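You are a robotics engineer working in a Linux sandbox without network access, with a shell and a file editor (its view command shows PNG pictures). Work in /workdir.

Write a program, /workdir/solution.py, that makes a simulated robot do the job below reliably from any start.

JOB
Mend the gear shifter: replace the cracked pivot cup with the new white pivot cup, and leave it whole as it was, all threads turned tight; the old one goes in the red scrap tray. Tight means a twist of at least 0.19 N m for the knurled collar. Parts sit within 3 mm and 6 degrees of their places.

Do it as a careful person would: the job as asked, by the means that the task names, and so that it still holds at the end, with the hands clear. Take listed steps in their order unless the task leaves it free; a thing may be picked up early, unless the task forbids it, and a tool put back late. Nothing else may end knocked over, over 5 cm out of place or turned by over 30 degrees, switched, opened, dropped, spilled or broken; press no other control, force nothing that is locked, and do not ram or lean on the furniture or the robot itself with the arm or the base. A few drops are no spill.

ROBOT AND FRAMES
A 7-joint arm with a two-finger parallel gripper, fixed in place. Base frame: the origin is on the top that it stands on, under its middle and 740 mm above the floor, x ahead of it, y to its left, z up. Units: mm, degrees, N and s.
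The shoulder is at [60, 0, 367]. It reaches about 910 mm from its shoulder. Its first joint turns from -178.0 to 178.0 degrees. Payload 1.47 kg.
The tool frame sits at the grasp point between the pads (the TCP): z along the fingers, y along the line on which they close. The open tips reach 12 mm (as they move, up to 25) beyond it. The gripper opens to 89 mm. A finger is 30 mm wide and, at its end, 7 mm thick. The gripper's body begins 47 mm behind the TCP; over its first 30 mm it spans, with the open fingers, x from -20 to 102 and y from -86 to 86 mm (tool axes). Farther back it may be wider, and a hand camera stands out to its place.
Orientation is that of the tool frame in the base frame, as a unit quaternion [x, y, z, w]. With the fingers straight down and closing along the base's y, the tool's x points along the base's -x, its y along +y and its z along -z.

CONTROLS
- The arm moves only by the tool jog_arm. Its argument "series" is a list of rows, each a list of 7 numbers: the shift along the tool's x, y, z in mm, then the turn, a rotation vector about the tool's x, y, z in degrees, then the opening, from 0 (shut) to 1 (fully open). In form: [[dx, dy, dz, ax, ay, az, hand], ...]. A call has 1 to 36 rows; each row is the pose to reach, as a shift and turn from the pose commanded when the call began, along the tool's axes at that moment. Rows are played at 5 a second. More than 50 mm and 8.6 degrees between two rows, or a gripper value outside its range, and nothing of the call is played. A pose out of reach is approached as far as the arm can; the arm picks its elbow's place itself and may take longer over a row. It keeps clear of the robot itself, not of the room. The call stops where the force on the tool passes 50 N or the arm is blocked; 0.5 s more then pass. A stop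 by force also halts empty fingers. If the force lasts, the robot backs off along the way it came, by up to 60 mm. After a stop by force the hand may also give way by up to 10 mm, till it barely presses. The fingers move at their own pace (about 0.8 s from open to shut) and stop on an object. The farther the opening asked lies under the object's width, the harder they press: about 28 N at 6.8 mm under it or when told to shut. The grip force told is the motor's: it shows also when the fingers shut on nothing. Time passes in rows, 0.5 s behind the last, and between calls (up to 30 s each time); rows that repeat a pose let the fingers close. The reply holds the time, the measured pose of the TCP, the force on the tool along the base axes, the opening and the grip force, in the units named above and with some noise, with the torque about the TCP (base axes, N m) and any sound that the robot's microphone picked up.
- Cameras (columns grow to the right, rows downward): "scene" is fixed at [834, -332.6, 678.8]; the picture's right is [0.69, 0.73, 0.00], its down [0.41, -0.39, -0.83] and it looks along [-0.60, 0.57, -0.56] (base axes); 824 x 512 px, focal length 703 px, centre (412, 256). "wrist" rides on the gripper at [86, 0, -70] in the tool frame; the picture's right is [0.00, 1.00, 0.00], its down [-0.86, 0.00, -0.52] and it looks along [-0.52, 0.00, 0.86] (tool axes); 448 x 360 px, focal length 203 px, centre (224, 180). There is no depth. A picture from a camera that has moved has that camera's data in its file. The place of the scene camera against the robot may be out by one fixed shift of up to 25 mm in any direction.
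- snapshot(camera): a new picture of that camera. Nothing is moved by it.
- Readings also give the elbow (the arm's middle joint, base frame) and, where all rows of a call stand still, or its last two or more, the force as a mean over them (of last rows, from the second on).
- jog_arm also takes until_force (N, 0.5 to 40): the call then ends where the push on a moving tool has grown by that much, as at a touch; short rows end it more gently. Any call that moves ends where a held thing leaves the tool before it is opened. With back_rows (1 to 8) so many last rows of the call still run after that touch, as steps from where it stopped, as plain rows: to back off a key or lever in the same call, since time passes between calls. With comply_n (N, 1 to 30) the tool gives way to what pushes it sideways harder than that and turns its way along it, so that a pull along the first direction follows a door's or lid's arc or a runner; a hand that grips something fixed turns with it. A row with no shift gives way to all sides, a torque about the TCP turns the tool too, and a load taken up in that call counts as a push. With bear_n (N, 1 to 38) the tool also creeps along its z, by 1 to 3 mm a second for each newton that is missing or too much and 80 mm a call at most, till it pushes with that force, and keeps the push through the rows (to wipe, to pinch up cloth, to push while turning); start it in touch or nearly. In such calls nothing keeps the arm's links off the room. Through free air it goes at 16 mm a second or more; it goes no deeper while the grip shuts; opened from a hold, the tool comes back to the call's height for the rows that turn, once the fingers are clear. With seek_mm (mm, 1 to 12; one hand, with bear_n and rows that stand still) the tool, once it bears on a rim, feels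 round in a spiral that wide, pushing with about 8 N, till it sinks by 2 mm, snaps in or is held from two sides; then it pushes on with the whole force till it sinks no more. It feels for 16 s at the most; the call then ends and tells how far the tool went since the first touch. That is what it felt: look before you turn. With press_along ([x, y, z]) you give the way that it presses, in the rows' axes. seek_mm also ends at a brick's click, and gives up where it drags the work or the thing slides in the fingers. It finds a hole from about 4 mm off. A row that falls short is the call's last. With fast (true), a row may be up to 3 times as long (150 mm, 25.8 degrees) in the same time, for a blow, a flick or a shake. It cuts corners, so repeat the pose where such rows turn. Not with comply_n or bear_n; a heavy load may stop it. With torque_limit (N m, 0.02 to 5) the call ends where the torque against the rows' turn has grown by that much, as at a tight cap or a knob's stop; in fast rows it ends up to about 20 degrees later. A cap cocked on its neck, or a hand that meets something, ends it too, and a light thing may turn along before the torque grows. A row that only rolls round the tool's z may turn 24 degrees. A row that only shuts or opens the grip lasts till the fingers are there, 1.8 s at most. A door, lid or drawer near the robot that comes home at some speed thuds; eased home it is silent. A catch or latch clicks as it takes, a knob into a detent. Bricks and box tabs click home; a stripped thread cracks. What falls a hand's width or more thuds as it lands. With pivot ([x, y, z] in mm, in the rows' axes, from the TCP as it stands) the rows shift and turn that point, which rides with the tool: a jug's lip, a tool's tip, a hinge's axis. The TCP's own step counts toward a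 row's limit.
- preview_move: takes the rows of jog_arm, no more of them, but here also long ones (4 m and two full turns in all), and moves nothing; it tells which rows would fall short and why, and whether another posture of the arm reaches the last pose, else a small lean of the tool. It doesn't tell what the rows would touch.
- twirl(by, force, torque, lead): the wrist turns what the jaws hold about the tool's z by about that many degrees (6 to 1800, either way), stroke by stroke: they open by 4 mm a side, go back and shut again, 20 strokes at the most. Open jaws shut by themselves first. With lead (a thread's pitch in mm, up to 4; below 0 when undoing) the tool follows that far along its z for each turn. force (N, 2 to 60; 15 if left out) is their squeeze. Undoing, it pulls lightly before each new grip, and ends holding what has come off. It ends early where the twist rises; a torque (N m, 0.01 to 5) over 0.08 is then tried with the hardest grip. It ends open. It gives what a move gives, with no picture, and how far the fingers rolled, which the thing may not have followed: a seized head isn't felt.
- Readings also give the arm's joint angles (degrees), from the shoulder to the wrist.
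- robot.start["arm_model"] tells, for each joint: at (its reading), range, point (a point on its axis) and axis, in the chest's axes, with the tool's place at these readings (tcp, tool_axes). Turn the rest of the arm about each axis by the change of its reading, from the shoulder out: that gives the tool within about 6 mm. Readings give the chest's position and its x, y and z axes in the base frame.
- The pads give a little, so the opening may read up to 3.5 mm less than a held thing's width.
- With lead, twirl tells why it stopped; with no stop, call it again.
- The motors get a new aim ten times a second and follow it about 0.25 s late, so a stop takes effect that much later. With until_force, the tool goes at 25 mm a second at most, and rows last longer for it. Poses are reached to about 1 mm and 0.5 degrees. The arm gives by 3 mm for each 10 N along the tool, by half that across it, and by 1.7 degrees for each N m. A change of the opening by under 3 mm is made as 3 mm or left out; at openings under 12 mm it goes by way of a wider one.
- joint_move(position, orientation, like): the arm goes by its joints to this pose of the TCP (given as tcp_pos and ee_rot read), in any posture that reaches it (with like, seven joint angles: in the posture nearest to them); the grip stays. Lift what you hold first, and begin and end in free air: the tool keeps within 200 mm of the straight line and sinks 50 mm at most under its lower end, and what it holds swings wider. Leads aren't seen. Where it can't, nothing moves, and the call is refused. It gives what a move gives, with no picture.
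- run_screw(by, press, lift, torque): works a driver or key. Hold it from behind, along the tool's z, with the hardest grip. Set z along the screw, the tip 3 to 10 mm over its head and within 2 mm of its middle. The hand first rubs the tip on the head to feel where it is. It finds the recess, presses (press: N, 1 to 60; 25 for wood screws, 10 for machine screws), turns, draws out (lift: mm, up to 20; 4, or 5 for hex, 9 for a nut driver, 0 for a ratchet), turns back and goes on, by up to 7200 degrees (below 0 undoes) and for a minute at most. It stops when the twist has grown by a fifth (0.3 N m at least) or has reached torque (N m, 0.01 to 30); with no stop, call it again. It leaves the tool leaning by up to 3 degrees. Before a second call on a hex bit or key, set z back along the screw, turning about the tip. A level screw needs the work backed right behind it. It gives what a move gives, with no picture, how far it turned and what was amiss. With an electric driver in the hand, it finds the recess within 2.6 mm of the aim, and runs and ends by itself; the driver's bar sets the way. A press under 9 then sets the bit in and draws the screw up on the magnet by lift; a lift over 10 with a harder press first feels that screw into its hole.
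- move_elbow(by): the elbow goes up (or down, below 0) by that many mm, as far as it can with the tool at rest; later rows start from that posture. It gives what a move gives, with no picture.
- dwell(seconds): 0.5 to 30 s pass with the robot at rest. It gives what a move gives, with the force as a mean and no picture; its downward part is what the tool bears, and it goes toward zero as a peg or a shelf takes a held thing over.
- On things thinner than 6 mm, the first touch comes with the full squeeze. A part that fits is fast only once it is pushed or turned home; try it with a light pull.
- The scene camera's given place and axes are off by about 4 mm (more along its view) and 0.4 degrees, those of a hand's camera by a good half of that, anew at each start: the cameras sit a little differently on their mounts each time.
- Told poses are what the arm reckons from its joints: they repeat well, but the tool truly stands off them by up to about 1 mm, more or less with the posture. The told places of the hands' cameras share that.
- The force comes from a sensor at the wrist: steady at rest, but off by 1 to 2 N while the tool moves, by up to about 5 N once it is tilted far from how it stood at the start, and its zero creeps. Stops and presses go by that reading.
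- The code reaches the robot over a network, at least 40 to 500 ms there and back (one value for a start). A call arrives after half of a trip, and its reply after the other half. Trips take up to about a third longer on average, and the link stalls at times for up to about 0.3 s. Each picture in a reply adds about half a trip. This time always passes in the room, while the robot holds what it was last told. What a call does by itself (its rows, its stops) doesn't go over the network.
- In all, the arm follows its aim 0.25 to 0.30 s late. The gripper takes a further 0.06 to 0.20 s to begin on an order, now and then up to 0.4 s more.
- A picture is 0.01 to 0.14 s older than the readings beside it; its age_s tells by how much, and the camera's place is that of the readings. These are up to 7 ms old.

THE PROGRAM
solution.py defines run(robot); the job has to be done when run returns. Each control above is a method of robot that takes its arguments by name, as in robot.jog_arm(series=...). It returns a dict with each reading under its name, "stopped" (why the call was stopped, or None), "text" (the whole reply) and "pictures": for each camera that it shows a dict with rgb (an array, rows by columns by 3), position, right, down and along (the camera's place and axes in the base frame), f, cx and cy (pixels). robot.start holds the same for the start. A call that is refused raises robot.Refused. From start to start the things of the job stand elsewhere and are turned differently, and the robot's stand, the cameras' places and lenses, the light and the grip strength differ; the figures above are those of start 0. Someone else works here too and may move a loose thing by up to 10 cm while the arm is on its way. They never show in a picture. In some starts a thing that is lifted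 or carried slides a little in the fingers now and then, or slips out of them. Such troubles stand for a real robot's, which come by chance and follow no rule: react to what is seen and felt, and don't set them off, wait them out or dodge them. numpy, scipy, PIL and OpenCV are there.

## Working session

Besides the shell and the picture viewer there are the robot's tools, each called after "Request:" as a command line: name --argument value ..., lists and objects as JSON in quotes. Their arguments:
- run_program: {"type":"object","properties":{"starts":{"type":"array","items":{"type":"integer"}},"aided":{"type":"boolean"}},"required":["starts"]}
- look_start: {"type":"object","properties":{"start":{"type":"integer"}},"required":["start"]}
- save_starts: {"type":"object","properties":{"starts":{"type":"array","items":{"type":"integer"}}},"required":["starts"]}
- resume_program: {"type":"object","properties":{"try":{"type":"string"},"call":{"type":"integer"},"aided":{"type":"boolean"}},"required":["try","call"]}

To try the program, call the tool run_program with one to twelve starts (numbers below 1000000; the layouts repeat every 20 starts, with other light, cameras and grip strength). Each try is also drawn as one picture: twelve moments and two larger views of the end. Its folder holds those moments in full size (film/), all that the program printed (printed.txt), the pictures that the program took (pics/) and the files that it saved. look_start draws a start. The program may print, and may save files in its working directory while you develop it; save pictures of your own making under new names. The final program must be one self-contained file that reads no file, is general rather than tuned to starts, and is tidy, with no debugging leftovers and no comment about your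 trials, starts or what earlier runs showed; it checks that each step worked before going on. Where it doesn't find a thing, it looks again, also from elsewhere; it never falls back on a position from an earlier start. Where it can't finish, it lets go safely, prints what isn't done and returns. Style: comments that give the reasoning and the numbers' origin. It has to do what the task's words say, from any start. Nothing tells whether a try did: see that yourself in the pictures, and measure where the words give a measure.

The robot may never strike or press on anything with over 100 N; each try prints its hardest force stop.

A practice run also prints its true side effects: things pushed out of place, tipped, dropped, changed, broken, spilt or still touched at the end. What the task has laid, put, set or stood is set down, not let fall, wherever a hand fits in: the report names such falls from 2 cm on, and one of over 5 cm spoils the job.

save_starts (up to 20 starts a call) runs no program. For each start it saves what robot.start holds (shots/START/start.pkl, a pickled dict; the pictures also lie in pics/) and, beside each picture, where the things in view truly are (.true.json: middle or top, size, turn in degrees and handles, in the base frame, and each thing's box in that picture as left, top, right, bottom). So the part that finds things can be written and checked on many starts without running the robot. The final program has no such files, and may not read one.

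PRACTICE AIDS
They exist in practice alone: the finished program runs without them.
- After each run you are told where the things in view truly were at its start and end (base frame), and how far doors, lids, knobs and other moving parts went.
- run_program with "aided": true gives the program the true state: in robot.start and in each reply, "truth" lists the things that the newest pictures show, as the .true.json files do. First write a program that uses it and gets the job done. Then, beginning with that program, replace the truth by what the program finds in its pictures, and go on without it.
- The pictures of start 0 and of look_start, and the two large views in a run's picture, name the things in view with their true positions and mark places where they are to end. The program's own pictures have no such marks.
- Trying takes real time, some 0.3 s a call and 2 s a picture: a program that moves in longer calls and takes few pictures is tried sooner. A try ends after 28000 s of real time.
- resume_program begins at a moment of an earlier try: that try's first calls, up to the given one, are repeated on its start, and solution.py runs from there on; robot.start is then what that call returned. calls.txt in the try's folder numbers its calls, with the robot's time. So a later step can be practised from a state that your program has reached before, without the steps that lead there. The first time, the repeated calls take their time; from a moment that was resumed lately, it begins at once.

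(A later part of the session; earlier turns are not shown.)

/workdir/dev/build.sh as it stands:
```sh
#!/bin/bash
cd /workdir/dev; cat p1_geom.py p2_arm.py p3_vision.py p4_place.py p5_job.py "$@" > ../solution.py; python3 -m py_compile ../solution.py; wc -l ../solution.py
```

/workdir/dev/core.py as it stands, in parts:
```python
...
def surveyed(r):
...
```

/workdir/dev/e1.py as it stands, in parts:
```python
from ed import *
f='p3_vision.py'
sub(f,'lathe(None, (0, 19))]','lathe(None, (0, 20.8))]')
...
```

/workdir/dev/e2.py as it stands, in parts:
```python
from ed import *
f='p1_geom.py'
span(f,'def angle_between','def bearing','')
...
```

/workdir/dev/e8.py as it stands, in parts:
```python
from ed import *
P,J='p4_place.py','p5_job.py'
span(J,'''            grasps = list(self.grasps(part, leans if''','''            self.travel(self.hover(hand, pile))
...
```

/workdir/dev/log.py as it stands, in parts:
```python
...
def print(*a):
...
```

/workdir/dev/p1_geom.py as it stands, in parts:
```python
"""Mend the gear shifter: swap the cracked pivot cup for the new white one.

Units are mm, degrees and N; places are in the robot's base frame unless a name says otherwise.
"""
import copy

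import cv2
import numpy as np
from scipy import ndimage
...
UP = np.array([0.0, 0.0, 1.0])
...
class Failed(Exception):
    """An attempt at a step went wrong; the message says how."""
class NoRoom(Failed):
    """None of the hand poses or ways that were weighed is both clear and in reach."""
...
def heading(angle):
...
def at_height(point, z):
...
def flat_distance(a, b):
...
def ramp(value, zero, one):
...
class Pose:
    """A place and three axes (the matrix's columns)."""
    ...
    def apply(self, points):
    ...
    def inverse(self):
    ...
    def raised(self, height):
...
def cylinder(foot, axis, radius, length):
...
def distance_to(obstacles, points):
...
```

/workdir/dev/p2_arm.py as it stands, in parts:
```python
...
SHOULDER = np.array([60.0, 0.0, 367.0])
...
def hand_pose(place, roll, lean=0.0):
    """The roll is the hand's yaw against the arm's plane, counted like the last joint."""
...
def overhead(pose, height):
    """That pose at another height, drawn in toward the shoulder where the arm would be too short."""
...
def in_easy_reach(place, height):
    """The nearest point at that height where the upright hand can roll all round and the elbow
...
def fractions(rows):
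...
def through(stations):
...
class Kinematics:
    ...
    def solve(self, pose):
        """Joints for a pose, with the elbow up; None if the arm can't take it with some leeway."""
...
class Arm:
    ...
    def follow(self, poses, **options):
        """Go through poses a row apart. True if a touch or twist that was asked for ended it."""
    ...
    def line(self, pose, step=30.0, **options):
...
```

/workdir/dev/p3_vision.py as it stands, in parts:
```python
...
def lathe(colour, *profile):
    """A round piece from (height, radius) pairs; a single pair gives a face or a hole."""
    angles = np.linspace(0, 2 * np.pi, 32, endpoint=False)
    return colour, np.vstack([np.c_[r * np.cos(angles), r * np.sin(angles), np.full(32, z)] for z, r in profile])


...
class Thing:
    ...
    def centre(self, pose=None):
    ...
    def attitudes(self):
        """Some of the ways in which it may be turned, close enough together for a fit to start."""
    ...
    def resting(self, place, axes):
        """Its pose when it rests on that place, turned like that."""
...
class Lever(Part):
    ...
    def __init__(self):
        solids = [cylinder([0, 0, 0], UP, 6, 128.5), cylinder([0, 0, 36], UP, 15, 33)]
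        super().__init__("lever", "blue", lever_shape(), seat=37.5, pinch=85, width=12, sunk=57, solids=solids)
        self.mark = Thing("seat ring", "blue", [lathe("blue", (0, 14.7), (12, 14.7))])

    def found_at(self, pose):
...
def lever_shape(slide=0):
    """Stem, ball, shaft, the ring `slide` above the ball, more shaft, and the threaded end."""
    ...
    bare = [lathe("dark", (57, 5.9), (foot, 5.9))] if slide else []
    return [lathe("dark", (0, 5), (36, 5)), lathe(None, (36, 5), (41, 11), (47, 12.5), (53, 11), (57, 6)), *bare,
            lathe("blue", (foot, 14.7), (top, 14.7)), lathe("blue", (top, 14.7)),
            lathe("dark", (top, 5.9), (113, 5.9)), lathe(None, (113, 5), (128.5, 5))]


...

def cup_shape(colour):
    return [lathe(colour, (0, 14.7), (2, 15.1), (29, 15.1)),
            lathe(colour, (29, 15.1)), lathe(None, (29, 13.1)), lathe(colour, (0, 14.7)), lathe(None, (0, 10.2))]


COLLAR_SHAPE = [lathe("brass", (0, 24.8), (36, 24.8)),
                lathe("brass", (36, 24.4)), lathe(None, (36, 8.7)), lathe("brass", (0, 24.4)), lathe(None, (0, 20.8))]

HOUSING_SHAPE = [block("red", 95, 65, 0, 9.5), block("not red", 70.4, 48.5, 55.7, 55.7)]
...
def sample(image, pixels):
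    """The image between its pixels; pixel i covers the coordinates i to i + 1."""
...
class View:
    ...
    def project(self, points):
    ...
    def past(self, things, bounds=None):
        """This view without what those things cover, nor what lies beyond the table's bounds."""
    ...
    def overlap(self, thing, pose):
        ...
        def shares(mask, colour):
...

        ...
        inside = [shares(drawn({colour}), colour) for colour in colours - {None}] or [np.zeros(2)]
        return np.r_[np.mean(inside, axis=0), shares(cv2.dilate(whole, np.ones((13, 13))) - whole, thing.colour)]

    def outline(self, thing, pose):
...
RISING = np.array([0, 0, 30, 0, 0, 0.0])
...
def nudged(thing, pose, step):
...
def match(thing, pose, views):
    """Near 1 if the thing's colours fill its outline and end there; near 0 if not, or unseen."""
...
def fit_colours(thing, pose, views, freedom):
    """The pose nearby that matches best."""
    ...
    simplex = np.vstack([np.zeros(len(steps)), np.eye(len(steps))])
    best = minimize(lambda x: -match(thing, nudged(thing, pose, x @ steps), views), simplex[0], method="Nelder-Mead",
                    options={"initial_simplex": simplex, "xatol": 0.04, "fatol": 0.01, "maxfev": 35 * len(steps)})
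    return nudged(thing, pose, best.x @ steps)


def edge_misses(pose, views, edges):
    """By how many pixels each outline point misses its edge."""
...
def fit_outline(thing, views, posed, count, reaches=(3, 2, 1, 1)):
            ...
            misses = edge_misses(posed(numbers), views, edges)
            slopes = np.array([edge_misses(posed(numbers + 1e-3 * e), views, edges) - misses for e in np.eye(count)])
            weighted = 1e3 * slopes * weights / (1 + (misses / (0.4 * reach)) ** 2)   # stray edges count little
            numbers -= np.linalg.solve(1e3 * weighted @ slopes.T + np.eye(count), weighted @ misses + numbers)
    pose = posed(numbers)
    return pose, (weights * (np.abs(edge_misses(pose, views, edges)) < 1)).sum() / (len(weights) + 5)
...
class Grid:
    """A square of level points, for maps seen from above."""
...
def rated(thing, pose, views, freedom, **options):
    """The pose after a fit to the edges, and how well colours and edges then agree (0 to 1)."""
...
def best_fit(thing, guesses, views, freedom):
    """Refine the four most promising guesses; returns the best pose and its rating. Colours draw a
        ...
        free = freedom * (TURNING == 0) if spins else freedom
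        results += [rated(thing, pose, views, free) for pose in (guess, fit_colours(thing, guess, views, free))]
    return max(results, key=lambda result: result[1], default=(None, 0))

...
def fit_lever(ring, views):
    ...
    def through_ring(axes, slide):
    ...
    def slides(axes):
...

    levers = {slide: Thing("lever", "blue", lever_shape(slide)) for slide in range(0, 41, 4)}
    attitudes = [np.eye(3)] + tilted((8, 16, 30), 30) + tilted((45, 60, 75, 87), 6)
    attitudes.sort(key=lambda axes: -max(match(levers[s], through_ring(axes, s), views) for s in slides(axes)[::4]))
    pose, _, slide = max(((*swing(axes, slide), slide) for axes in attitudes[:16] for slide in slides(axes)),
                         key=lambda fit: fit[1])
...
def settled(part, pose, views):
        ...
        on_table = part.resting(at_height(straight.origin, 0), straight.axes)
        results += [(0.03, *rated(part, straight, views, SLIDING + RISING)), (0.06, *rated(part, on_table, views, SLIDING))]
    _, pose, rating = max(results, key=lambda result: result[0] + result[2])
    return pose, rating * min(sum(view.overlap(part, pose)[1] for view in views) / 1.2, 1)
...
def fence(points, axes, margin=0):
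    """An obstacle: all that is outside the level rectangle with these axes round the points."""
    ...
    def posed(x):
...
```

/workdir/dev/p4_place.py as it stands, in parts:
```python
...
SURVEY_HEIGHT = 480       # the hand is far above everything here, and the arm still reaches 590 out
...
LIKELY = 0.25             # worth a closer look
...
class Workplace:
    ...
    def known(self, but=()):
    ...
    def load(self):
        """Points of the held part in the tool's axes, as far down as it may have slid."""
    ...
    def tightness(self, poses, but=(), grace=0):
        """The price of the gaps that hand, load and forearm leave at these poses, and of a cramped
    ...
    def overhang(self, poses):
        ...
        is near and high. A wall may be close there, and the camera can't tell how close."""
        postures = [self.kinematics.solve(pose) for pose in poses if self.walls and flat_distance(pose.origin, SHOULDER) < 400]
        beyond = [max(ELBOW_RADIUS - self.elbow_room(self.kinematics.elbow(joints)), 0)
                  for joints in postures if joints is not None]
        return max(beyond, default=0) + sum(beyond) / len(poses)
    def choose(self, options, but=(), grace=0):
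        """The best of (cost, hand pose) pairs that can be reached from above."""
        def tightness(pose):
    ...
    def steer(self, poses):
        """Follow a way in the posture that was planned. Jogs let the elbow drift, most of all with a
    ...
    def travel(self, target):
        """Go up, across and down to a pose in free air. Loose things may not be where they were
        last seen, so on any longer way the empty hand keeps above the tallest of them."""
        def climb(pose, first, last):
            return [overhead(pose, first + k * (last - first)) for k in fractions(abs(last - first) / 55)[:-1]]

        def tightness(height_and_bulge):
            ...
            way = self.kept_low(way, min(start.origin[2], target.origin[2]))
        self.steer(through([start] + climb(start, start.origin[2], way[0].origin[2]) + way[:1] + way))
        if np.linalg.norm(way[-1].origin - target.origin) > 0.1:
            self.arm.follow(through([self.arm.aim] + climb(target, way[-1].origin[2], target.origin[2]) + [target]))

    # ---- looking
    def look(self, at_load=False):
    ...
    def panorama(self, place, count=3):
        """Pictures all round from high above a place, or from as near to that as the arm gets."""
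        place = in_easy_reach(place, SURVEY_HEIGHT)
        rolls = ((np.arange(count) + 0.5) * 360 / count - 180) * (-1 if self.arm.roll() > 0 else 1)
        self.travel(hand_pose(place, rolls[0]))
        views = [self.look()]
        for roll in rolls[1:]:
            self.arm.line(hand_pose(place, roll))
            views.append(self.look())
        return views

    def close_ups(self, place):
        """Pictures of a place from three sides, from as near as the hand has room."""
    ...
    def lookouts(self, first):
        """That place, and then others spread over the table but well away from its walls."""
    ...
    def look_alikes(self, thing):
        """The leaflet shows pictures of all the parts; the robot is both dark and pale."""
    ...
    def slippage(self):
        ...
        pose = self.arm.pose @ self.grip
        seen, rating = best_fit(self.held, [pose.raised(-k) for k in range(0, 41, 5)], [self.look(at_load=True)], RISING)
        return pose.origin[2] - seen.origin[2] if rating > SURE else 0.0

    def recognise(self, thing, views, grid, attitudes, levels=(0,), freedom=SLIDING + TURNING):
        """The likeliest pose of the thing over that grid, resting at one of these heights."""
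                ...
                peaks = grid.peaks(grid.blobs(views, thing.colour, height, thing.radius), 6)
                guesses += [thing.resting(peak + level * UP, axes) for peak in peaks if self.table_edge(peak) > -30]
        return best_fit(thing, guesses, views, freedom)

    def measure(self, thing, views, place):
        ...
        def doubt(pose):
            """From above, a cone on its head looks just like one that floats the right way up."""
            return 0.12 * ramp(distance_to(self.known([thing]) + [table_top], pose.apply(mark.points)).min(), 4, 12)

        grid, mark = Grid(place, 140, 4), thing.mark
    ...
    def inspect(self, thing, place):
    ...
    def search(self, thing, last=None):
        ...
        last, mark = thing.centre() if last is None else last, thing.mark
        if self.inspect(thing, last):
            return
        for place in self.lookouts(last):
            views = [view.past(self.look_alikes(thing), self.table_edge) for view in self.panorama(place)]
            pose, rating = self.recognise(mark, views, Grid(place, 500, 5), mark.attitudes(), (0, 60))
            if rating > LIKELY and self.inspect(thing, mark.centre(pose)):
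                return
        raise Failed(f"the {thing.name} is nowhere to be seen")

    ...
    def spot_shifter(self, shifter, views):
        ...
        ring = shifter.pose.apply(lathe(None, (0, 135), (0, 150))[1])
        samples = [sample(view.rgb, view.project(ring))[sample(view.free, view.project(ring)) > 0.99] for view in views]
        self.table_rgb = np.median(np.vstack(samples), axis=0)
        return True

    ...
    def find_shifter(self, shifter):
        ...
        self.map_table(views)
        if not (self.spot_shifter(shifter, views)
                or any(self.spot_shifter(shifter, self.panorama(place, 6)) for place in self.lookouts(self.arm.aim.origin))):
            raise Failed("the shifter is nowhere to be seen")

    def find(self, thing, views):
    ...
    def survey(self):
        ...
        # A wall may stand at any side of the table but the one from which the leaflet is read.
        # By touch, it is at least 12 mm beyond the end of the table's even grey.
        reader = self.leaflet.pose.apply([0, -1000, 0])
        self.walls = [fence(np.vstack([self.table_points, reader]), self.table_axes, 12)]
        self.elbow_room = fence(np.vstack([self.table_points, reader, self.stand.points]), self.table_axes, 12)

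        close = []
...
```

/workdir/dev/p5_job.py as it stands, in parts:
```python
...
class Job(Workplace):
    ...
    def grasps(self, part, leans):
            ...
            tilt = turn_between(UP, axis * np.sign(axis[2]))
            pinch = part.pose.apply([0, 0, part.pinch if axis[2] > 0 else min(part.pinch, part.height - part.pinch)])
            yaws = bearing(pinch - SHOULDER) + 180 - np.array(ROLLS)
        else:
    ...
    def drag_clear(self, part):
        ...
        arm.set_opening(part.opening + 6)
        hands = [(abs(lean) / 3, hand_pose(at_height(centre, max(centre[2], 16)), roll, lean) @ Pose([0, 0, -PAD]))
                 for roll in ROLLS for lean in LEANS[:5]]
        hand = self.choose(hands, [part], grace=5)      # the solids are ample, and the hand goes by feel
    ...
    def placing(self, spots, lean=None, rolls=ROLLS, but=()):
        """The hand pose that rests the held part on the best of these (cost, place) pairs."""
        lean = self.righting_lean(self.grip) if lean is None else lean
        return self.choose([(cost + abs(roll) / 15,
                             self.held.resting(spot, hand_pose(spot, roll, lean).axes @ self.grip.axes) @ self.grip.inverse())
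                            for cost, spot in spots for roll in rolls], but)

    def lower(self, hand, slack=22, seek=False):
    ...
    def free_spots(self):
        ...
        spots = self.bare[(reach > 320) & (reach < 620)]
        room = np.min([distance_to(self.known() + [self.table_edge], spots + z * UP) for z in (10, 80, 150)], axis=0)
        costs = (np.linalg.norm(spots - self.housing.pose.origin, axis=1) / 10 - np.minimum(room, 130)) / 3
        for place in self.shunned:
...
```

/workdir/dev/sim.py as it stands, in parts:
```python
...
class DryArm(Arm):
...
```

```bash
cd /workdir/dev && cat ed.py && mkdir -p old/v24 && cp p?_*.py old/v24/ && cat > tidy1.py <<'EOF'
def sub(f,a,b):
    s=open(f).read(); assert s.count(a)==1,(f,a,s.count(a)); open(f,'w').write(s.replace(a,b))
sub('p1_geom.py','import copy\n','import copy\nfrom contextlib import suppress\n')
sub('p1_geom.py','''new white one.

Units''','''new white one.

From the top down, the shifter is a dust boot, a knurled collar on a thread, a lever with a loose
seat ring, and the pivot cup. The robot takes them off in that order, scraps the cracked cup, and
builds the shifter up again on the white one. All things are found with the hand camera, by fitting
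their known shapes to pictures from several sides; the scene camera's place is too uncertain.

Units''')
f='p3_vision.py'
sub(f,'''    angles = np.linspace(0, 2 * np.pi, 32, endpoint=False)
    return colour, np.vstack([np.c_[r * np.cos(angles), r * np.sin(angles), np.full(32, z)] for z, r in profile])
''','''    circle = np.array([heading(angle) for angle in np.arange(32) * 360 / 32])
    return colour, np.vstack([radius * circle + height * UP for height, radius in profile])
''')
sub(f,'''        solids = [cylinder([0, 0, 0], UP, 6, 128.5), cylinder([0, 0, 36], UP, 15, 33)]
        super().__init__("lever", "blue", lever_shape(), seat=37.5, pinch=85, width=12, sunk=57, solids=solids)
''','''        super().__init__("lever", "blue", lever_shape(), seat=37.5, pinch=85, width=12, sunk=57,
                         solids=[cylinder([0, 0, 0], UP, 6, 128.5), cylinder([0, 0, 36], UP, 15, 33)])
''')
sub(f,'''    return [lathe("dark", (0, 5), (36, 5)), lathe(None, (36, 5), (41, 11), (47, 12.5), (53, 11), (57, 6)), *bare,
            lathe("blue",''','''    return [lathe("dark", (0, 5), (36, 5)), lathe(None, (36, 5), (41, 11), (47, 12.5), (53, 11), (57, 6)),
            *bare, lathe("blue",''')
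sub(f,'''def cup_shape(colour):
    return [lathe(colour, (0, 14.7), (2, 15.1), (29, 15.1)),
            lathe(colour, (29, 15.1)), lathe(None, (29, 13.1)), lathe(colour, (0, 14.7)), lathe(None, (0, 10.2))]
''','''def cup_shape(colour):
    """The wall, then each end's face and hole."""
    return [lathe(colour, (0, 14.7), (2, 15.1), (29, 15.1)),
            lathe(colour, (29, 15.1)), lathe(None, (29, 13.1)),
            lathe(colour, (0, 14.7)), lathe(None, (0, 10.2))]
''')
sub(f,'''lathe(None, (36, 8.7)), lathe("brass", (0, 24.4))''','''lathe(None, (36, 8.7)),
                lathe("brass", (0, 24.4))''')
sub(f,'''        return np.r_[np.mean(inside, axis=0), shares(cv2.dilate(whole, np.ones((13, 13))) - whole, thing.colour)]
''','''        band = cv2.dilate(whole, np.ones((13, 13))) - whole
        return np.r_[np.mean(inside, axis=0), shares(band, thing.colour)]
''')
sub(f,'''    best = minimize(lambda x: -match(thing, nudged(thing, pose, x @ steps), views), simplex[0], method="Nelder-Mead",
                    options={"initial_simplex": simplex, "xatol": 0.04, "fatol": 0.01, "maxfev": 35 * len(steps)})
''','''    options = {"initial_simplex": simplex, "xatol": 0.04, "fatol": 0.01, "maxfev": 35 * len(steps)}
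    best = minimize(lambda x: -match(thing, nudged(thing, pose, x @ steps), views), simplex[0],
                    method="Nelder-Mead", options=options)
''')
sub(f,'''            slopes = np.array([edge_misses(posed(numbers + 1e-3 * e), views, edges) - misses for e in np.eye(count)])
            weighted = 1e3 * slopes * weights / (1 + (misses / (0.4 * reach)) ** 2)   # stray edges count little
            numbers -= np.linalg.solve(1e3 * weighted @ slopes.T + np.eye(count), weighted @ misses + numbers)
''','''            slopes = 1e3 * np.array([edge_misses(posed(numbers + step), views, edges) - misses
                                     for step in 1e-3 * np.eye(count)])
            weighted = slopes * weights / (1 + (misses / (0.4 * reach)) ** 2)   # stray edges count little
            numbers -= np.linalg.solve(weighted @ slopes.T + np.eye(count), weighted @ misses + numbers)
''')
sub(f,'''        results += [rated(thing, pose, views, free) for pose in (guess, fit_colours(thing, guess, views, free))]
''','''        for pose in (guess, fit_colours(thing, guess, views, free)):
            results.append(rated(thing, pose, views, free))
''')
sub(f,'''    levers = {slide:''','''    def promise(axes):
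        return max(match(levers[slide], through_ring(axes, slide), views) for slide in slides(axes)[::4])

    levers = {slide:''')
sub(f,'''    attitudes.sort(key=lambda axes: -max(match(levers[s], through_ring(axes, s), views) for s in slides(axes)[::4]))
''','''    attitudes.sort(key=promise, reverse=True)
''')
sub(f,'''SLIDING + RISING)), (0.06,''','''SLIDING + RISING)),
                    (0.06,''')
f='p4_place.py'
sub(f,'''        postures = [self.kinematics.solve(pose) for pose in poses if self.walls and flat_distance(pose.origin, SHOULDER) < 400]
''','''        postures = [self.kinematics.solve(pose) for pose in poses
                    if self.walls and flat_distance(pose.origin, SHOULDER) < 400]
''')
sub(f,'''        def climb(pose, first, last):
            return [overhead(pose, first + k * (last - first)) for k in fractions(abs(last - first) / 55)[:-1]]
''','''        def climb(low, high):
            rise = high.origin[2] - low.origin[2]
            rungs = [overhead(low, low.origin[2] + k * rise) for k in fractions(abs(rise) / 55)[:-1]]
            return [low] + rungs + [high]
''')
sub(f,'''        self.steer(through([start] + climb(start, start.origin[2], way[0].origin[2]) + way[:1] + way))
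''','''        self.steer(through(climb(start, way[0]) + way))
''')
sub(f,'''            self.arm.follow(through([self.arm.aim] + climb(target, way[-1].origin[2], target.origin[2]) + [target]))
''','''            self.arm.follow(through(climb(target, self.arm.aim)[::-1]))
''')
sub(f,'''        place = in_easy_reach(place, SURVEY_HEIGHT)
        rolls = ((np.arange(count) + 0.5) * 360 / count - 180) * (-1 if self.arm.roll() > 0 else 1)
        self.travel(hand_pose(place, rolls[0]))
        views = [self.look()]
        for roll in rolls[1:]:
            self.arm.line(hand_pose(place, roll))
''','''        rolls = ((np.arange(count) + 0.5) * 360 / count - 180) * (-1 if self.arm.roll() > 0 else 1)
        poses = [hand_pose(in_easy_reach(place, SURVEY_HEIGHT), roll) for roll in rolls]
        if self.tightness(through(poses)) == np.inf:
            raise NoRoom("the hand has no room to turn there")
        self.travel(poses[0])
        views = [self.look()]
        for pose in poses[1:]:
            self.arm.line(pose)
''')
sub(f,'''        seen, rating = best_fit(self.held, [pose.raised(-k) for k in range(0, 41, 5)], [self.look(at_load=True)], RISING)
''','''        guesses = [pose.raised(-slide) for slide in range(0, 41, 5)]
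        seen, rating = best_fit(self.held, guesses, [self.look(at_load=True)], RISING)
''')
sub(f,'''                guesses += [thing.resting(peak + level * UP, axes) for peak in peaks if self.table_edge(peak) > -30]
''','''                guesses += [thing.resting(peak + level * UP, axes) for peak in peaks
                            if self.table_edge(peak) > -30]
''')
sub(f,'''            return 0.12 * ramp(distance_to(self.known([thing]) + [table_top], pose.apply(mark.points)).min(), 4, 12)
''','''            gap = distance_to(self.known([thing]) + [table_top], pose.apply(mark.points)).min()
            return 0.12 * ramp(gap, 4, 12)
''')
sub(f,'''        if self.inspect(thing, last):
            return
        for place in self.lookouts(last):
            views = [view.past(self.look_alikes(thing), self.table_edge) for view in self.panorama(place)]
            pose, rating = self.recognise(mark, views, Grid(place, 500, 5), mark.attitudes(), (0, 60))
            if rating > LIKELY and self.inspect(thing, mark.centre(pose)):
                return
''','''        with suppress(NoRoom):
            if self.inspect(thing, last):
                return
        for place in self.lookouts(last):
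            with suppress(NoRoom):
                views = [view.past(self.look_alikes(thing), self.table_edge) for view in self.panorama(place)]
                pose, rating = self.recognise(mark, views, Grid(place, 500, 5), mark.attitudes(), (0, 60))
                if rating > LIKELY and self.inspect(thing, mark.centre(pose)):
                    return
''')
sub(f,'''        samples = [sample(view.rgb, view.project(ring))[sample(view.free, view.project(ring)) > 0.99] for view in views]
''','''        samples = [sample(view.rgb, view.project(ring))[sample(view.free, view.project(ring)) > 0.99]
                   for view in views]
''')
sub(f,'''        if not (self.spot_shifter(shifter, views)
                or any(self.spot_shifter(shifter, self.panorama(place, 6)) for place in self.lookouts(self.arm.aim.origin))):
            raise Failed("the shifter is nowhere to be seen")
''','''        if self.spot_shifter(shifter, views):
            return
        for place in self.lookouts(self.arm.aim.origin):
            if self.spot_shifter(shifter, self.panorama(place, 6)):
                return
        raise Failed("the shifter is nowhere to be seen")
''')
sub(f,'''        # By touch, it is at least 12 mm beyond the end of the table's even grey.
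        reader = self.leaflet.pose.apply([0, -1000, 0])
        self.walls = [fence(np.vstack([self.table_points, reader]), self.table_axes, 12)]
        self.elbow_room = fence(np.vstack([self.table_points, reader, self.stand.points]), self.table_axes, 12)
''','''        # The table's even grey ends at least 12 mm short of it.
        floor = np.vstack([self.table_points, self.leaflet.pose.apply([0, -1000, 0])])
        self.walls = [fence(floor, self.table_axes, 12)]
        self.elbow_room = fence(np.vstack([floor, self.stand.points]), self.table_axes, 12)
''')
f='p5_job.py'
sub(f,'''            pinch = part.pose.apply([0, 0, part.pinch if axis[2] > 0 else min(part.pinch, part.height - part.pinch)])
''','''            level = part.pinch if axis[2] > 0 else min(part.pinch, part.height - part.pinch)
            pinch = part.pose.apply([0, 0, level])
''')
sub(f,'''        hands = [(abs(lean) / 3, hand_pose(at_height(centre, max(centre[2], 16)), roll, lean) @ Pose([0, 0, -PAD]))
''','''        pinch = at_height(centre, max(centre[2], 16))
        hands = [(abs(lean) / 3, hand_pose(pinch, roll, lean) @ Pose([0, 0, -PAD]))
''')
sub(f,'''        lean = self.righting_lean(self.grip) if lean is None else lean
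        return self.choose([(cost + abs(roll) / 15,
                             self.held.resting(spot, hand_pose(spot, roll, lean).axes @ self.grip.axes) @ self.grip.inverse())
                            for cost, spot in spots for roll in rolls], but)
''','''        def hand(spot, roll):
            rested = self.held.resting(spot, hand_pose(spot, roll, lean).axes @ self.grip.axes)
            return rested @ self.grip.inverse()

        lean = self.righting_lean(self.grip) if lean is None else lean
        options = [(cost + abs(roll) / 15, hand(spot, roll)) for cost, spot in spots for roll in rolls]
        return self.choose(options, but)
''')
sub(f,'''        room = np.min([distance_to(self.known() + [self.table_edge], spots + z * UP) for z in (10, 80, 150)], axis=0)
''','''        obstacles = self.known() + [self.table_edge]
        room = np.min([distance_to(obstacles, spots + z * UP) for z in (10, 80, 150)], axis=0)
''')
EOF
python3 tidy1.py && awk 'length>110{print FILENAME":"FNR": "length": "$0}' p?_*.py; cat sim.py | head -80
```

```text
def sub(f,a,b):
    s=open(f).read(); assert s.count(a)==1,(f,a,s.count(a)); open(f,'w').write(s.replace(a,b))
def span(f,a,b,new):
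    s=open(f).read(); i=s.index(a); j=s.index(b,i) if b else len(s); open(f,'w').write(s[:i]+new+s[j:])
# kinematic dry run of the whole job on surveyed layouts: reports elbow overhang along all rows
from core import *
class DryArm(Arm):
    def __init__(s,j):
        s.j=j; a=j.arm; s.__dict__.update({k:v for k,v in a.__dict__.items()}); s.rec=[]
    def _go(s,p):
        s.aim=s.pose=p; s.height=p.origin[2]; q=s.j.kinematics.solve(p)
        if q is not None: s.joints=q
        return q
    def _play(s,poses,make_up=True,**o):
        for p in poses[::2]+poses[-1:]:
            q=s._go(p)
            if q is None: s.rec.append((-1,p.origin)); continue
            c=s.j.kinematics.elbow(q); s.rec.append((78-s.j.elbow_room(c),p.origin,c))
        s.width=s.opening
        return False
    def set_posture(s,p,q): s._go(p); return True
    def grip(s,w): s.opening=0; s.width=s.held_width=w; return True
    def rest(s,t=1): pass
if os.environ.get("V"):
    _rm=roomiest
    def roomiest(o,g):
        b=_rm(o,g); print("   PLAN",(b.origin.round().tolist(),"roll %.0f"%roll_of(b),yaw_and_lean(b.axes)[1].round().tolist()) if isinstance(b,Pose) else np.round(b).tolist(),"tight %.0f"%g(b)); return b
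    import core; core.roomiest=roomiest
seen=pickle.load(open('/tmp/seen.pkl','rb'))
for s in map(int,sys.argv[1:]) if sys.argv[1:] else range(20):
    F,j=surveyed(seen[s]); j.arm=DryArm(j); j.held=None
    for p in (j.old_cup,j.lever,j.collar,j.boot): p.pose=Pose(at_height(j.housing.pose.origin,p.seat))
    j.sight=lambda t:True; j.search=lambda t:None; j.unscrew=lambda:j.arm.roll_to(-STROKE); j.screw=lambda:None
    o=[]; t=time.time()
    for f,p in ((j.remove,j.boot),(j.remove,j.collar),(j.remove,j.lever),(j.scrap,j.old_cup),(j.install,j.new_cup),(j.install,j.lever),(j.install,j.collar),(j.install,j.boot)):
        j.arm.rec=[]
        try: f(p)
        except Failed as e: o.append('FAIL '+str(e)); break
        m=max(j.arm.rec,key=lambda r:r[0]); o.append('%.0f'%m[0]+('@%s e%s'%(m[1].round().astype(int),m[2][:2].round().astype(int)) if m[0]>5 else '')+'!'*any(len(r)==2 for r in j.arm.rec))
    print(s,*o,'%.0fs'%(time.time()-t),flush=True)
```

```bash
cd /workdir/dev && cat core.py | head -40; ./build.sh; time python3 sim.py 3 7 17
```

```text
import os; os.environ['OPENBLAS_NUM_THREADS']='1'
for f in ('p1_geom','p2_arm','p3_vision','p4_place','p5_job'): exec(compile(open(f'/workdir/dev/{f}.py').read(),f,'exec'))
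from u import *
from layouts import layout
import time,sys
np.set_printoptions(suppress=True,linewidth=170,precision=2)
def tpose(t): return Pose([*t['centre'][:2],t.get('foot_top_z',[0])[0]],about_z(t['yaw']))
def angle_between(a,b): return float(np.degrees(np.arccos(np.clip(a@b,-1,1))))
def ps(p): return 'None' if p is None else '%s tilt %.1f yaw %.0f'%(p.origin.round(1).tolist(),angle_between(p.axis,UP),bearing(p.axis if abs(p.axis[2])<.9999 else p.axes[:,0]))
def draw(v,*tp,k=1,crop=None):
    im=cv2.resize(v.raw,None,fx=k,fy=k,interpolation=cv2.INTER_CUBIC)
    for t,p in tp:
        if p is not None:
            for a in v.project(p.apply(v.outline(t,p)[0]))*k: cv2.circle(im,tuple(int(x) for x in a),0 if k<4 else 1,(0,255,0),-1)
    return cut(v,im,crop,k) if crop is not None else im
def cut(v,im,c,k,h=150):
    u=v.project(c)*k; return cv2.getRectSubPix(im,(2*h,2*h),(float(u[0]),float(u[1])))
def cmap(v,c,k=1,crop=None):
    im=cv2.resize((v.colours[c]*255*(.3+.7*v.free)).astype(np.uint8),None,fx=k,fy=k); return cut(v,im,crop,k) if crop is not None else im
class Fake:
    def __init__(s,run):
        d=snaps(run); s.start=d['start']; s.D=d['snaps']; s.job=Job(s)
    def snapshot(s,camera): return {'pictures':{camera:s.D[s.i]['pic']}}
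    def at(s,i):
        s.i=i; j=s.job; sn=s.D[i]; st=sn['state']; P=lambda p: p and Pose(*p)
        j.arm._read(sn['last']); j.arm.aim=j.arm.pose; j.arm.opening=j.arm.width; j.mount=P(st['mount']); j.table_rgb=st['rgb']; j.grip=P(st['grip']); j.held=None
        for t in j.things:
            t.pose=P(st['poses'].get(t.name))
            if t.name==st['held']: j.held=t
        return j
    def view(s,i):
        v=s.at(i).look(); v.raw=s.D[i]['pic']['rgb']; return v
def surveyed(r):
    F=Fake(r); i=next(i for i,d in enumerate(F.D) if d['state']['poses']['white cup'] is not None)
    k=next(i for i,d in enumerate(F.D) if d['state']['poses']['leaflet'] is not None)
    V=[F.view(n) for n in range(k-6,k)]; j=F.at(i); j.update(V); j.map_table(V)
    j.walls=[fence(np.vstack([j.table_points, j.leaflet.pose.apply([0, -1000, 0])]), j.table_axes,12)]
    j.elbow_room=fence(np.vstack([j.table_points, j.leaflet.pose.apply([0, -1000, 0]),j.stand.points]), j.table_axes,12)
    return F,j
def gaps(j,h,but=()):
1715 ../solution.py
3 -46 -35 -31 -18 -87 -32 -35 -46 14s
7 -127 -97 -67 -89 -53 -89 -87 -127 16s
17 -261 -236 -220 -223 -86 -238 -236 -261 23s
real	0m53.776s
user	0m53.524s
sys	0m0.164s
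```

```bash
cd /workdir/dev && cat > t16.py <<'EOF'
from core import *
seen=pickle.load(open('/tmp/seen.pkl','rb'))
for s in map(int,sys.argv[1:]):
    F,j=surveyed(seen[s]); j.held=None; j.arm.opening=89
    def T(place,count):
        rolls=((np.arange(count)+.5)*360/count-180)
        return j.tightness(through([hand_pose(in_easy_reach(place,SURVEY_HEIGHT),r) for r in rolls]))
    t=time.time()
    print(s,'review %.0f'%T(j.housing.pose.origin,6),'start %.0f'%T(np.array(F.start['tcp_pos']),3),'lookouts',['%.0f'%T(p,3) for p in j.lookouts(j.housing.pose.origin)],'cup %.0f tray %.0f'%(T(j.new_cup.pose.origin,3),T(j.tray.pose.origin,3)),'%.1fs'%(time.time()-t),flush=True)
EOF
nproc; seq 0 19 | xargs -P 4 -n 5 python3 t16.py | sort -n
```

```text
2
0 review 0 start 0 lookouts ['0'] cup 0 tray 0 0.8s
1 review 0 start 0 lookouts ['0'] cup 0 tray 5 1.0s
2 review 0 start 0 lookouts ['0', '0'] cup 0 tray 0 0.8s
3 review 0 start 0 lookouts ['0'] cup 0 tray inf 0.8s
4 review 0 start 0 lookouts ['0', '0', '0'] cup 0 tray 27 0.4s
5 review 0 start 0 lookouts ['0'] cup 0 tray 0 0.8s
6 review 0 start 0 lookouts ['0', '0'] cup 0 tray 10 1.1s
7 review 0 start 11 lookouts ['0', '0'] cup inf tray 0 0.8s
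8 review 0 start 0 lookouts ['0', '0'] cup 0 tray inf 0.7s
9 review 0 start 0 lookouts ['0', '0', '0'] cup 0 tray 19 0.4s
10 review 0 start 0 lookouts ['0', '0'] cup 0 tray inf 0.3s
11 review 0 start 0 lookouts ['0'] cup 0 tray 1 0.6s
12 review 0 start 0 lookouts ['0', '0'] cup 0 tray 0 1.1s
13 review 0 start 0 lookouts ['0'] cup 0 tray 0 0.8s
14 review 0 start 0 lookouts ['0', '0'] cup 0 tray 0 0.4s
15 review 0 start 0 lookouts ['0', '0'] cup 0 tray 0 1.0s
16 review 0 start 0 lookouts ['0'] cup 0 tray inf 0.3s
17 review 0 start 0 lookouts ['0', '0'] cup inf tray 0 0.4s
18 review 0 start 0 lookouts ['0', '0', '0'] cup 0 tray 0 0.4s
19 review 0 start 0 lookouts ['0', '0', '0'] cup 0 tray 0 1.1s
```

```bash
cd /workdir/dev && python3 - <<'EOF'
from ed import *
f='p4_place.py'
sub(f,'''        """Pictures all round from high above a place, or from as near to that as the arm gets."""
        rolls = ((np.arange(count) + 0.5) * 360 / count - 180) * (-1 if self.arm.roll() > 0 else 1)
        poses = [hand_pose(in_easy_reach(place, SURVEY_HEIGHT), roll) for roll in rolls]
        if self.tightness(through(poses)) == np.inf:
            raise NoRoom("the hand has no room to turn there")
''','''        """Pictures all round from high above a place, or as near to that as the hand can turn."""
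        def all_round(swing):
            spot = in_easy_reach(SHOULDER + about_z(swing) @ (place - SHOULDER), SURVEY_HEIGHT)
            return [hand_pose(spot, roll) for roll in rolls]

        rolls = ((np.arange(count) + 0.5) * 360 / count - 180) * (-1 if self.arm.roll() > 0 else 1)
        poses = roomiest([(abs(swing), all_round(swing)) for swing in (0, 15, -15, 30, -30)],
                         lambda poses: self.tightness(through(poses)))
''')
sub(f,'''        def climb(low, high):
            rise = high.origin[2] - low.origin[2]
            rungs = [overhead(low, low.origin[2] + k * rise) for k in fractions(abs(rise) / 55)[:-1]]
            return [low] + rungs + [high]
''','''        def climb(foot, top):
            rise = top.origin[2] - foot.origin[2]
            rungs = [overhead(foot, foot.origin[2] + k * rise) for k in fractions(abs(rise) / 55)[:-1]]
            return [foot] + rungs + [top]
''')
EOF
cat > t16.py <<'EOF'
from core import *
exec(open('sim.py').read().split('if os.environ')[0].split('from core import *')[1])
seen=pickle.load(open('/tmp/seen.pkl','rb'))
for s in map(int,sys.argv[1:]):
    F,j=surveyed(seen[s]); j.held=None; j.arm=DryArm(j); j.look=lambda:None
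    o=[]
    for th in (j.tray,j.new_cup,j.housing):
        try: j.panorama(th.pose.origin); o.append('%.0f'%flat_distance(j.arm.aim.origin,in_easy_reach(th.pose.origin,0)))
        except Failed as e: o.append('FAIL')
    print(s,*o,flush=True)
EOF
python3 t16.py 3 4 7 8 9 10 16 17; ./build.sh; grep -nE "print|open\(|pickle|truth|start [0-9]|trial|earlier" ../solution.py
python3 - <<'EOF'
import ast,re
src=open('/workdir/solution.py').read(); t=ast.parse(src)
names=set()
for n in ast.walk(t):
    if isinstance(n,(ast.FunctionDef,ast.ClassDef)): names.add(n.name)
    if isinstance(n,ast.Name) and isinstance(n.ctx,ast.Store): names.add(n.id)
    if isinstance(n,ast.Attribute) and isinstance(n.ctx,ast.Store): names.add(n.attr)
    if isinstance(n,ast.arg): names.add(n.arg)
print('used once:',[n for n in names if len(re.findall(r'\b'+n+r'\b',src))<2])
EOF
```

```text
3 89 0 0
4 89 0 0
7 0 89 0
8 89 0 0
9 89 0 0
10 89 0 0
16 89 0 0
17 0 176 0
1718 ../solution.py
1685:                print(f"Attempt {attempt + 1} failed: {trouble}.")
1696:            print(f"The hand could not be taken clear: {trouble}.")
1711:                print(f"Done: {steps.pop(0)[0]}.")
1713:            print("Not done: " + "; ".join(step[0] for step in steps) + ".")
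used once: ['__call__', '__matmul__']
```

Request:
run_program --starts '[184,185,186,187,188,189,190,191,192,193,194,195]' --aided false

```text
start 184: the program ran to its end; ended at 485 s after 258 calls; force stops 0; side effects: none; picture: runs/026_start184/film.png
truly, at the start (base frame, mm): white pivot cup middle [205.0, -513.0, 15.0], turned 29.0 degrees; shift lever middle [-10.0, -380.0, 102.0], turned -90.0 degrees; rubber dust boot middle [-10.0, -380.0, 121.0], turned -90.0 degrees; knurled collar middle [-10.0, -380.0, 94.0], turned -90.0 degrees; scrap top [260.0, -60.0, 4.0], turned -90.0 degrees; lever holder middle [10.0, -650.0, 20.0], turned -90.0 degrees; leaflet middle [366.0, -404.0, 133.0], turned -93.0 degrees
truly, at the end (base frame, mm): shift lever middle [-10.0, -380.0, 102.0], turned -89.0 degrees; rubber dust boot middle [-10.0, -380.0, 121.0], turned -91.0 degrees; knurled collar middle [-10.0, -380.0, 94.0], turned 136.0 degrees; cracked pivot cup middle [278.0, -81.0, 19.0], turned 19.0 degrees; scrap top [260.0, -60.0, 4.0], turned -90.0 degrees; lever holder middle [10.0, -650.0, 20.0], turned -90.0 degrees; leaflet middle [366.0, -404.0, 133.0], turned -93.0 degrees
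Done: find the shifter, the white cup and the tray.
Done: take off the dust boot.
Done: unscrew the collar.
Done: lift out the lever with its seat ring.
Done: put the cracked cup in the scrap tray.
Done: put in the white cup.
Done: put back the lever with its seat ring.
Done: screw the collar on tight.
Done: put back the dust boot.

start 185: the program ran to its end; ended at 691 s after 355 calls; force stops 0; side effects: none; picture: runs/026_start185/film.png
truly, at the start (base frame, mm): white pivot cup middle [330.0, 108.0, 15.0], turned 102.0 degrees; shift lever middle [470.0, 210.0, 102.0], turned 180.0 degrees; rubber dust boot middle [470.0, 210.0, 121.0], turned 180.0 degrees; knurled collar middle [470.0, 210.0, 94.0], turned 180.0 degrees; scrap top [790.0, -60.0, 4.0], turned 180.0 degrees
truly, at the end (base frame, mm): shift lever middle [470.0, 210.0, 102.0], turned -180.0 degrees; rubber dust boot middle [470.0, 210.0, 121.0], turned -180.0 degrees; knurled collar middle [470.0, 210.0, 94.0], turned -147.0 degrees; cracked pivot cup middle [769.0, -60.0, 19.0], turned 148.0 degrees; scrap top [790.0, -60.0, 4.0], turned 180.0 degrees; lever holder middle [200.0, 190.0, 20.0], turned 180.0 degrees; leaflet middle [457.0, -132.0, 133.0], turned -168.0 degrees
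Done: find the shifter, the white cup and the tray.
Done: take off the dust boot.
Done: unscrew the collar.
Done: lift out the lever with its seat ring.
Done: put the cracked cup in the scrap tray.
Done: put in the white cup.
Done: put back the lever with its seat ring.
Attempt 1 failed: the part slipped out of the fingers.
Done: screw the collar on tight.
Done: put back the dust boot.

start 186: the program ran to its end; ended at 573 s after 258 calls; force stops 0; side effects: none; picture: runs/026_start186/film.png
truly, at the start (base frame, mm): white pivot cup middle [137.0, -495.0, 15.0], turned 123.0 degrees; shift lever middle [-10.0, -380.0, 102.0], turned -90.0 degrees; rubber dust boot middle [-10.0, -380.0, 121.0], turned -90.0 degrees; knurled collar middle [-10.0, -380.0, 94.0], turned -90.0 degrees; scrap top [260.0, -60.0, 4.0], turned -90.0 degrees; leaflet middle [312.0, -489.0, 133.0], turned -89.0 degrees
truly, at the end (base frame, mm): shift lever middle [-10.0, -380.0, 102.0], turned -89.0 degrees; rubber dust boot middle [-10.0, -380.0, 121.0], turned -91.0 degrees; knurled collar middle [-10.0, -380.0, 94.0], turned 133.0 degrees; scrap top [260.0, -60.0, 4.0], turned -90.0 degrees; lever holder middle [10.0, -650.0, 20.0], turned -90.0 degrees; leaflet middle [312.0, -489.0, 133.0], turned -89.0 degrees
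Done: find the shifter, the white cup and the tray.
Done: take off the dust boot.
Done: unscrew the collar.
Done: lift out the lever with its seat ring.
Done: put the cracked cup in the scrap tray.
Done: put in the white cup.
Done: put back the lever with its seat ring.
Done: screw the collar on tight.
Done: put back the dust boot.

start 187: the program ran to its end; ended at 585 s after 299 calls; force stops 0; side effects: none; picture: runs/026_start187/film.png
truly, at the start (base frame, mm): white pivot cup middle [227.0, -255.0, 15.0], turned 160.0 degrees; shift lever middle [470.0, 110.0, 102.0], turned 180.0 degrees; rubber dust boot middle [470.0, 110.0, 121.0], turned -180.0 degrees; knurled collar middle [470.0, 110.0, 94.0], turned 180.0 degrees; scrap top [790.0, -160.0, 4.0], turned -180.0 degrees; lever holder middle [200.0, 90.0, 20.0], turned -180.0 degrees
truly, at the end (base frame, mm): shift lever middle [469.0, 110.0, 102.0], turned -178.0 degrees; rubber dust boot middle [470.0, 110.0, 121.0], turned 180.0 degrees; knurled collar middle [470.0, 110.0, 94.0], turned 45.0 degrees; cracked pivot cup middle [766.0, -144.0, 19.0], turned 93.0 degrees; lever holder middle [200.0, 90.0, 20.0], turned -180.0 degrees; leaflet middle [486.0, -268.0, 133.0], turned -178.0 degrees
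Done: find the shifter, the white cup and the tray.
Done: take off the dust boot.
Done: unscrew the collar.
Done: lift out the lever with its seat ring.
Done: put the cracked cup in the scrap tray.
Done: put in the white cup.
Done: put back the lever with its seat ring.
Done: screw the collar on tight.
Done: put back the dust boot.

start 188: the program ran to its end; ended at 523 s after 259 calls; force stops 0; side effects: none; picture: runs/026_start188/film.png
truly, at the start (base frame, mm): white pivot cup middle [91.0, -697.0, 15.0], turned -178.0 degrees; shift lever middle [-10.0, -380.0, 102.0], turned -90.0 degrees; rubber dust boot middle [-10.0, -380.0, 121.0], turned -90.0 degrees; knurled collar middle [-10.0, -380.0, 94.0], turned -90.0 degrees; scrap top [260.0, -60.0, 4.0], turned -90.0 degrees; lever holder middle [10.0, -650.0, 20.0], turned -90.0 degrees
truly, at the end (base frame, mm): shift lever middle [-10.0, -380.0, 102.0], turned -90.0 degrees; rubber dust boot middle [-10.0, -380.0, 121.0], turned -92.0 degrees; knurled collar middle [-10.0, -380.0, 94.0], turned 135.0 degrees; scrap top [260.0, -60.0, 4.0], turned -90.0 degrees; lever holder middle [10.0, -650.0, 20.0], turned -90.0 degrees; leaflet middle [337.0, -400.0, 133.0], turned -99.0 degrees
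Done: find the shifter, the white cup and the tray.
Done: take off the dust boot.
Done: unscrew the collar.
Done: lift out the lever with its seat ring.
Done: put the cracked cup in the scrap tray.
Done: put in the white cup.
Done: put back the lever with its seat ring.
Done: screw the collar on tight.
Done: put back the dust boot.

start 189: the program ran to its end; ended at 531 s after 252 calls; force stops 0; side effects: none; picture: runs/026_start189/film.png
truly, at the start (base frame, mm): white pivot cup middle [606.0, 166.0, 15.0], turned 135.0 degrees; shift lever middle [330.0, 40.0, 102.0], turned 0.0 degrees; rubber dust boot middle [330.0, 40.0, 121.0], turned 0.0 degrees; knurled collar middle [330.0, 40.0, 94.0], turned 0.0 degrees; scrap top [10.0, 310.0, 4.0], turned 0.0 degrees; lever holder middle [600.0, 60.0, 20.0], turned 0.0 degrees
truly, at the end (base frame, mm): shift lever middle [330.0, 40.0, 102.0], turned -5.0 degrees; rubber dust boot middle [330.0, 40.0, 121.0], turned 1.0 degrees; knurled collar middle [330.0, 40.0, 94.0], turned -132.0 degrees; cracked pivot cup middle [9.0, 312.0, 19.0], turned 90.0 degrees; scrap top [10.0, 310.0, 4.0], turned 0.0 degrees; lever holder middle [600.0, 60.0, 20.0], turned 0.0 degrees; leaflet middle [338.0, 416.0, 133.0], turned 0.0 degrees
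Done: find the shifter, the white cup and the tray.
Done: take off the dust boot.
Done: unscrew the collar.
Done: lift out the lever with its seat ring.
Done: put the cracked cup in the scrap tray.
Done: put in the white cup.
Done: put back the lever with its seat ring.
Done: screw the collar on tight.
Done: put back the dust boot.

start 190: the program ran to its end; ended at 522 s after 254 calls; force stops 0; side effects: none; picture: runs/026_start190/film.png
truly, at the start (base frame, mm): white pivot cup middle [426.0, -86.0, 15.0], turned -161.0 degrees; shift lever middle [262.0, -134.0, 102.0], turned -45.0 degrees; rubber dust boot middle [262.0, -134.0, 121.0], turned -45.0 degrees; knurled collar middle [262.0, -134.0, 94.0], turned -45.0 degrees; scrap top [226.0, 283.0, 4.0], turned -45.0 degrees; lever holder middle [467.0, -311.0, 20.0], turned -45.0 degrees; leaflet middle [527.0, 68.0, 133.0], turned -50.0 degrees
truly, at the end (base frame, mm): shift lever middle [262.0, -135.0, 102.0], turned -45.0 degrees; rubber dust boot middle [262.0, -134.0, 121.0], turned -43.0 degrees; knurled collar middle [262.0, -134.0, 94.0], turned -174.0 degrees; cracked pivot cup middle [245.0, 264.0, 19.0], turned -16.0 degrees; scrap top [226.0, 283.0, 4.0], turned -45.0 degrees; leaflet middle [527.0, 68.0, 133.0], turned -50.0 degrees; lever holder middle [467.0, -311.0, 20.0], turned -45.0 degrees
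Done: find the shifter, the white cup and the tray.
Done: take off the dust boot.
Done: unscrew the collar.
Done: lift out the lever with its seat ring.
Done: put the cracked cup in the scrap tray.
Done: put in the white cup.
Done: put back the lever with its seat ring.
Done: screw the collar on tight.
Done: put back the dust boot.

start 191: the program ran to its end; ended at 563 s after 258 calls; force stops 0; side effects: none; picture: runs/026_start191/film.png
truly, at the start (base frame, mm): white pivot cup middle [386.0, -110.0, 15.0], turned 7.0 degrees; shift lever middle [262.0, -134.0, 102.0], turned -45.0 degrees; rubber dust boot middle [262.0, -134.0, 121.0], turned -45.0 degrees; knurled collar middle [262.0, -134.0, 94.0], turned -45.0 degrees; scrap top [226.0, 283.0, 4.0], turned -45.0 degrees; leaflet middle [554.0, -14.0, 133.0], turned -54.0 degrees; lever holder middle [467.0, -311.0, 20.0], turned -45.0 degrees
truly, at the end (base frame, mm): shift lever middle [261.0, -134.0, 102.0], turned -45.0 degrees; rubber dust boot middle [262.0, -134.0, 121.0], turned -47.0 degrees; knurled collar middle [262.0, -134.0, 94.0], turned -178.0 degrees; cracked pivot cup middle [227.0, 285.0, 19.0], turned 49.0 degrees; scrap top [226.0, 283.0, 4.0], turned -45.0 degrees; leaflet middle [554.0, -14.0, 133.0], turned -54.0 degrees; lever holder middle [467.0, -311.0, 20.0], turned -45.0 degrees
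Done: find the shifter, the white cup and the tray.
Done: take off the dust boot.
Done: unscrew the collar.
Done: lift out the lever with its seat ring.
Done: put the cracked cup in the scrap tray.
Done: put in the white cup.
Done: put back the lever with its seat ring.
Done: screw the collar on tight.
Done: put back the dust boot.

start 192: the program ran to its end; ended at 488 s after 253 calls; force stops 0; side effects: none; picture: runs/026_start192/film.png
truly, at the start (base frame, mm): white pivot cup middle [516.0, 22.0, 15.0], turned -66.0 degrees; shift lever middle [330.0, -10.0, 102.0], turned 0.0 degrees; rubber dust boot middle [330.0, -10.0, 121.0], turned 0.0 degrees; knurled collar middle [330.0, -10.0, 94.0], turned 0.0 degrees
truly, at the end (base frame, mm): shift lever middle [330.0, -10.0, 102.0], turned 0.0 degrees; rubber dust boot middle [330.0, -10.0, 121.0], turned 1.0 degrees; knurled collar middle [330.0, -10.0, 94.0], turned -131.0 degrees; lever holder middle [600.0, 10.0, 20.0], turned 0.0 degrees; leaflet middle [454.0, 305.0, 133.0], turned -10.0 degrees
Done: find the shifter, the white cup and the tray.
Done: take off the dust boot.
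Done: unscrew the collar.
Done: lift out the lever with its seat ring.
Done: put the cracked cup in the scrap tray.
Done: put in the white cup.
Done: put back the lever with its seat ring.
Done: screw the collar on tight.
Done: put back the dust boot.

start 193: the program ran to its end; ended at 574 s after 256 calls; force stops 0; side effects: none; picture: runs/026_start193/film.png
truly, at the start (base frame, mm): white pivot cup middle [543.0, 165.0, 15.0], turned 179.0 degrees; shift lever middle [380.0, 40.0, 102.0], turned 0.0 degrees; rubber dust boot middle [380.0, 40.0, 121.0], turned 0.0 degrees; knurled collar middle [380.0, 40.0, 94.0], turned 0.0 degrees; scrap top [60.0, 310.0, 4.0], turned 0.0 degrees; lever holder middle [650.0, 60.0, 20.0], turned 0.0 degrees; leaflet middle [505.0, 341.0, 133.0], turned -6.0 degrees
truly, at the end (base frame, mm): shift lever middle [380.0, 40.0, 102.0], turned 0.0 degrees; rubber dust boot middle [380.0, 40.0, 121.0], turned 1.0 degrees; knurled collar middle [380.0, 40.0, 94.0], turned -132.0 degrees; cracked pivot cup middle [59.0, 312.0, 19.0], turned 82.0 degrees; scrap top [60.0, 310.0, 4.0], turned 0.0 degrees; leaflet middle [505.0, 341.0, 133.0], turned -6.0 degrees; lever holder middle [650.0, 60.0, 20.0], turned 0.0 degrees
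Done: find the shifter, the white cup and the tray.
Done: take off the dust boot.
Done: unscrew the collar.
Done: lift out the lever with its seat ring.
Done: put the cracked cup in the scrap tray.
Done: put in the white cup.
Done: put back the lever with its seat ring.
Done: screw the collar on tight.
Done: put back the dust boot.

start 194: the program ran to its end; ended at 669 s after 311 calls; force stops 0; side effects: none; picture: runs/026_start194/film.png
truly, at the start (base frame, mm): white pivot cup middle [739.0, -33.0, 15.0], turned 51.0 degrees; shift lever middle [262.0, -134.0, 102.0], turned -45.0 degrees; rubber dust boot middle [262.0, -134.0, 121.0], turned -45.0 degrees; knurled collar middle [262.0, -134.0, 94.0], turned -45.0 degrees; scrap top [226.0, 283.0, 4.0], turned -45.0 degrees; lever holder middle [467.0, -311.0, 20.0], turned -45.0 degrees
truly, at the end (base frame, mm): shift lever middle [261.0, -135.0, 102.0], turned -45.0 degrees; rubber dust boot middle [262.0, -134.0, 121.0], turned -43.0 degrees; knurled collar middle [262.0, -134.0, 94.0], turned 165.0 degrees; cracked pivot cup middle [243.0, 269.0, 19.0], turned 44.0 degrees; scrap top [226.0, 283.0, 4.0], turned -45.0 degrees; leaflet middle [493.0, 88.0, 133.0], turned -42.0 degrees; lever holder middle [467.0, -311.0, 20.0], turned -45.0 degrees
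Done: find the shifter, the white cup and the tray.
Done: take off the dust boot.
Done: unscrew the collar.
Done: lift out the lever with its seat ring.
Done: put the cracked cup in the scrap tray.
Done: put in the white cup.
Done: put back the lever with its seat ring.
Attempt 1 failed: something is in the way to the collar.
Done: screw the collar on tight.
Done: put back the dust boot.

start 195: the program ran to its end; ended at 730 s after 320 calls; force stops 0; side effects: none; picture: runs/026_start195/film.png
truly, at the start (base frame, mm): white pivot cup middle [267.0, 133.0, 15.0], turned -78.0 degrees; shift lever middle [254.0, 410.0, 102.0], turned -135.0 degrees; rubber dust boot middle [254.0, 410.0, 121.0], turned -135.0 degrees; knurled collar middle [254.0, 410.0, 94.0], turned -135.0 degrees; scrap top [672.0, 446.0, 4.0], turned -135.0 degrees; leaflet middle [499.0, 172.0, 133.0], turned -134.0 degrees
truly, at the end (base frame, mm): shift lever middle [254.0, 410.0, 102.0], turned -133.0 degrees; rubber dust boot middle [254.0, 410.0, 121.0], turned -135.0 degrees; knurled collar middle [254.0, 410.0, 94.0], turned 93.0 degrees; cracked pivot cup middle [642.0, 416.0, 19.0], turned -164.0 degrees; scrap top [672.0, 446.0, 4.0], turned -135.0 degrees; lever holder middle [78.0, 205.0, 20.0], turned -135.0 degrees; leaflet middle [499.0, 172.0, 133.0], turned -134.0 degrees
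Done: find the shifter, the white cup and the tray.
Done: take off the dust boot.
Done: unscrew the collar.
Done: lift out the lever with its seat ring.
Done: put the cracked cup in the scrap tray.
Done: put in the white cup.
Done: put back the lever with its seat ring.
Done: screw the collar on tight.
Done: put back the dust boot.
```

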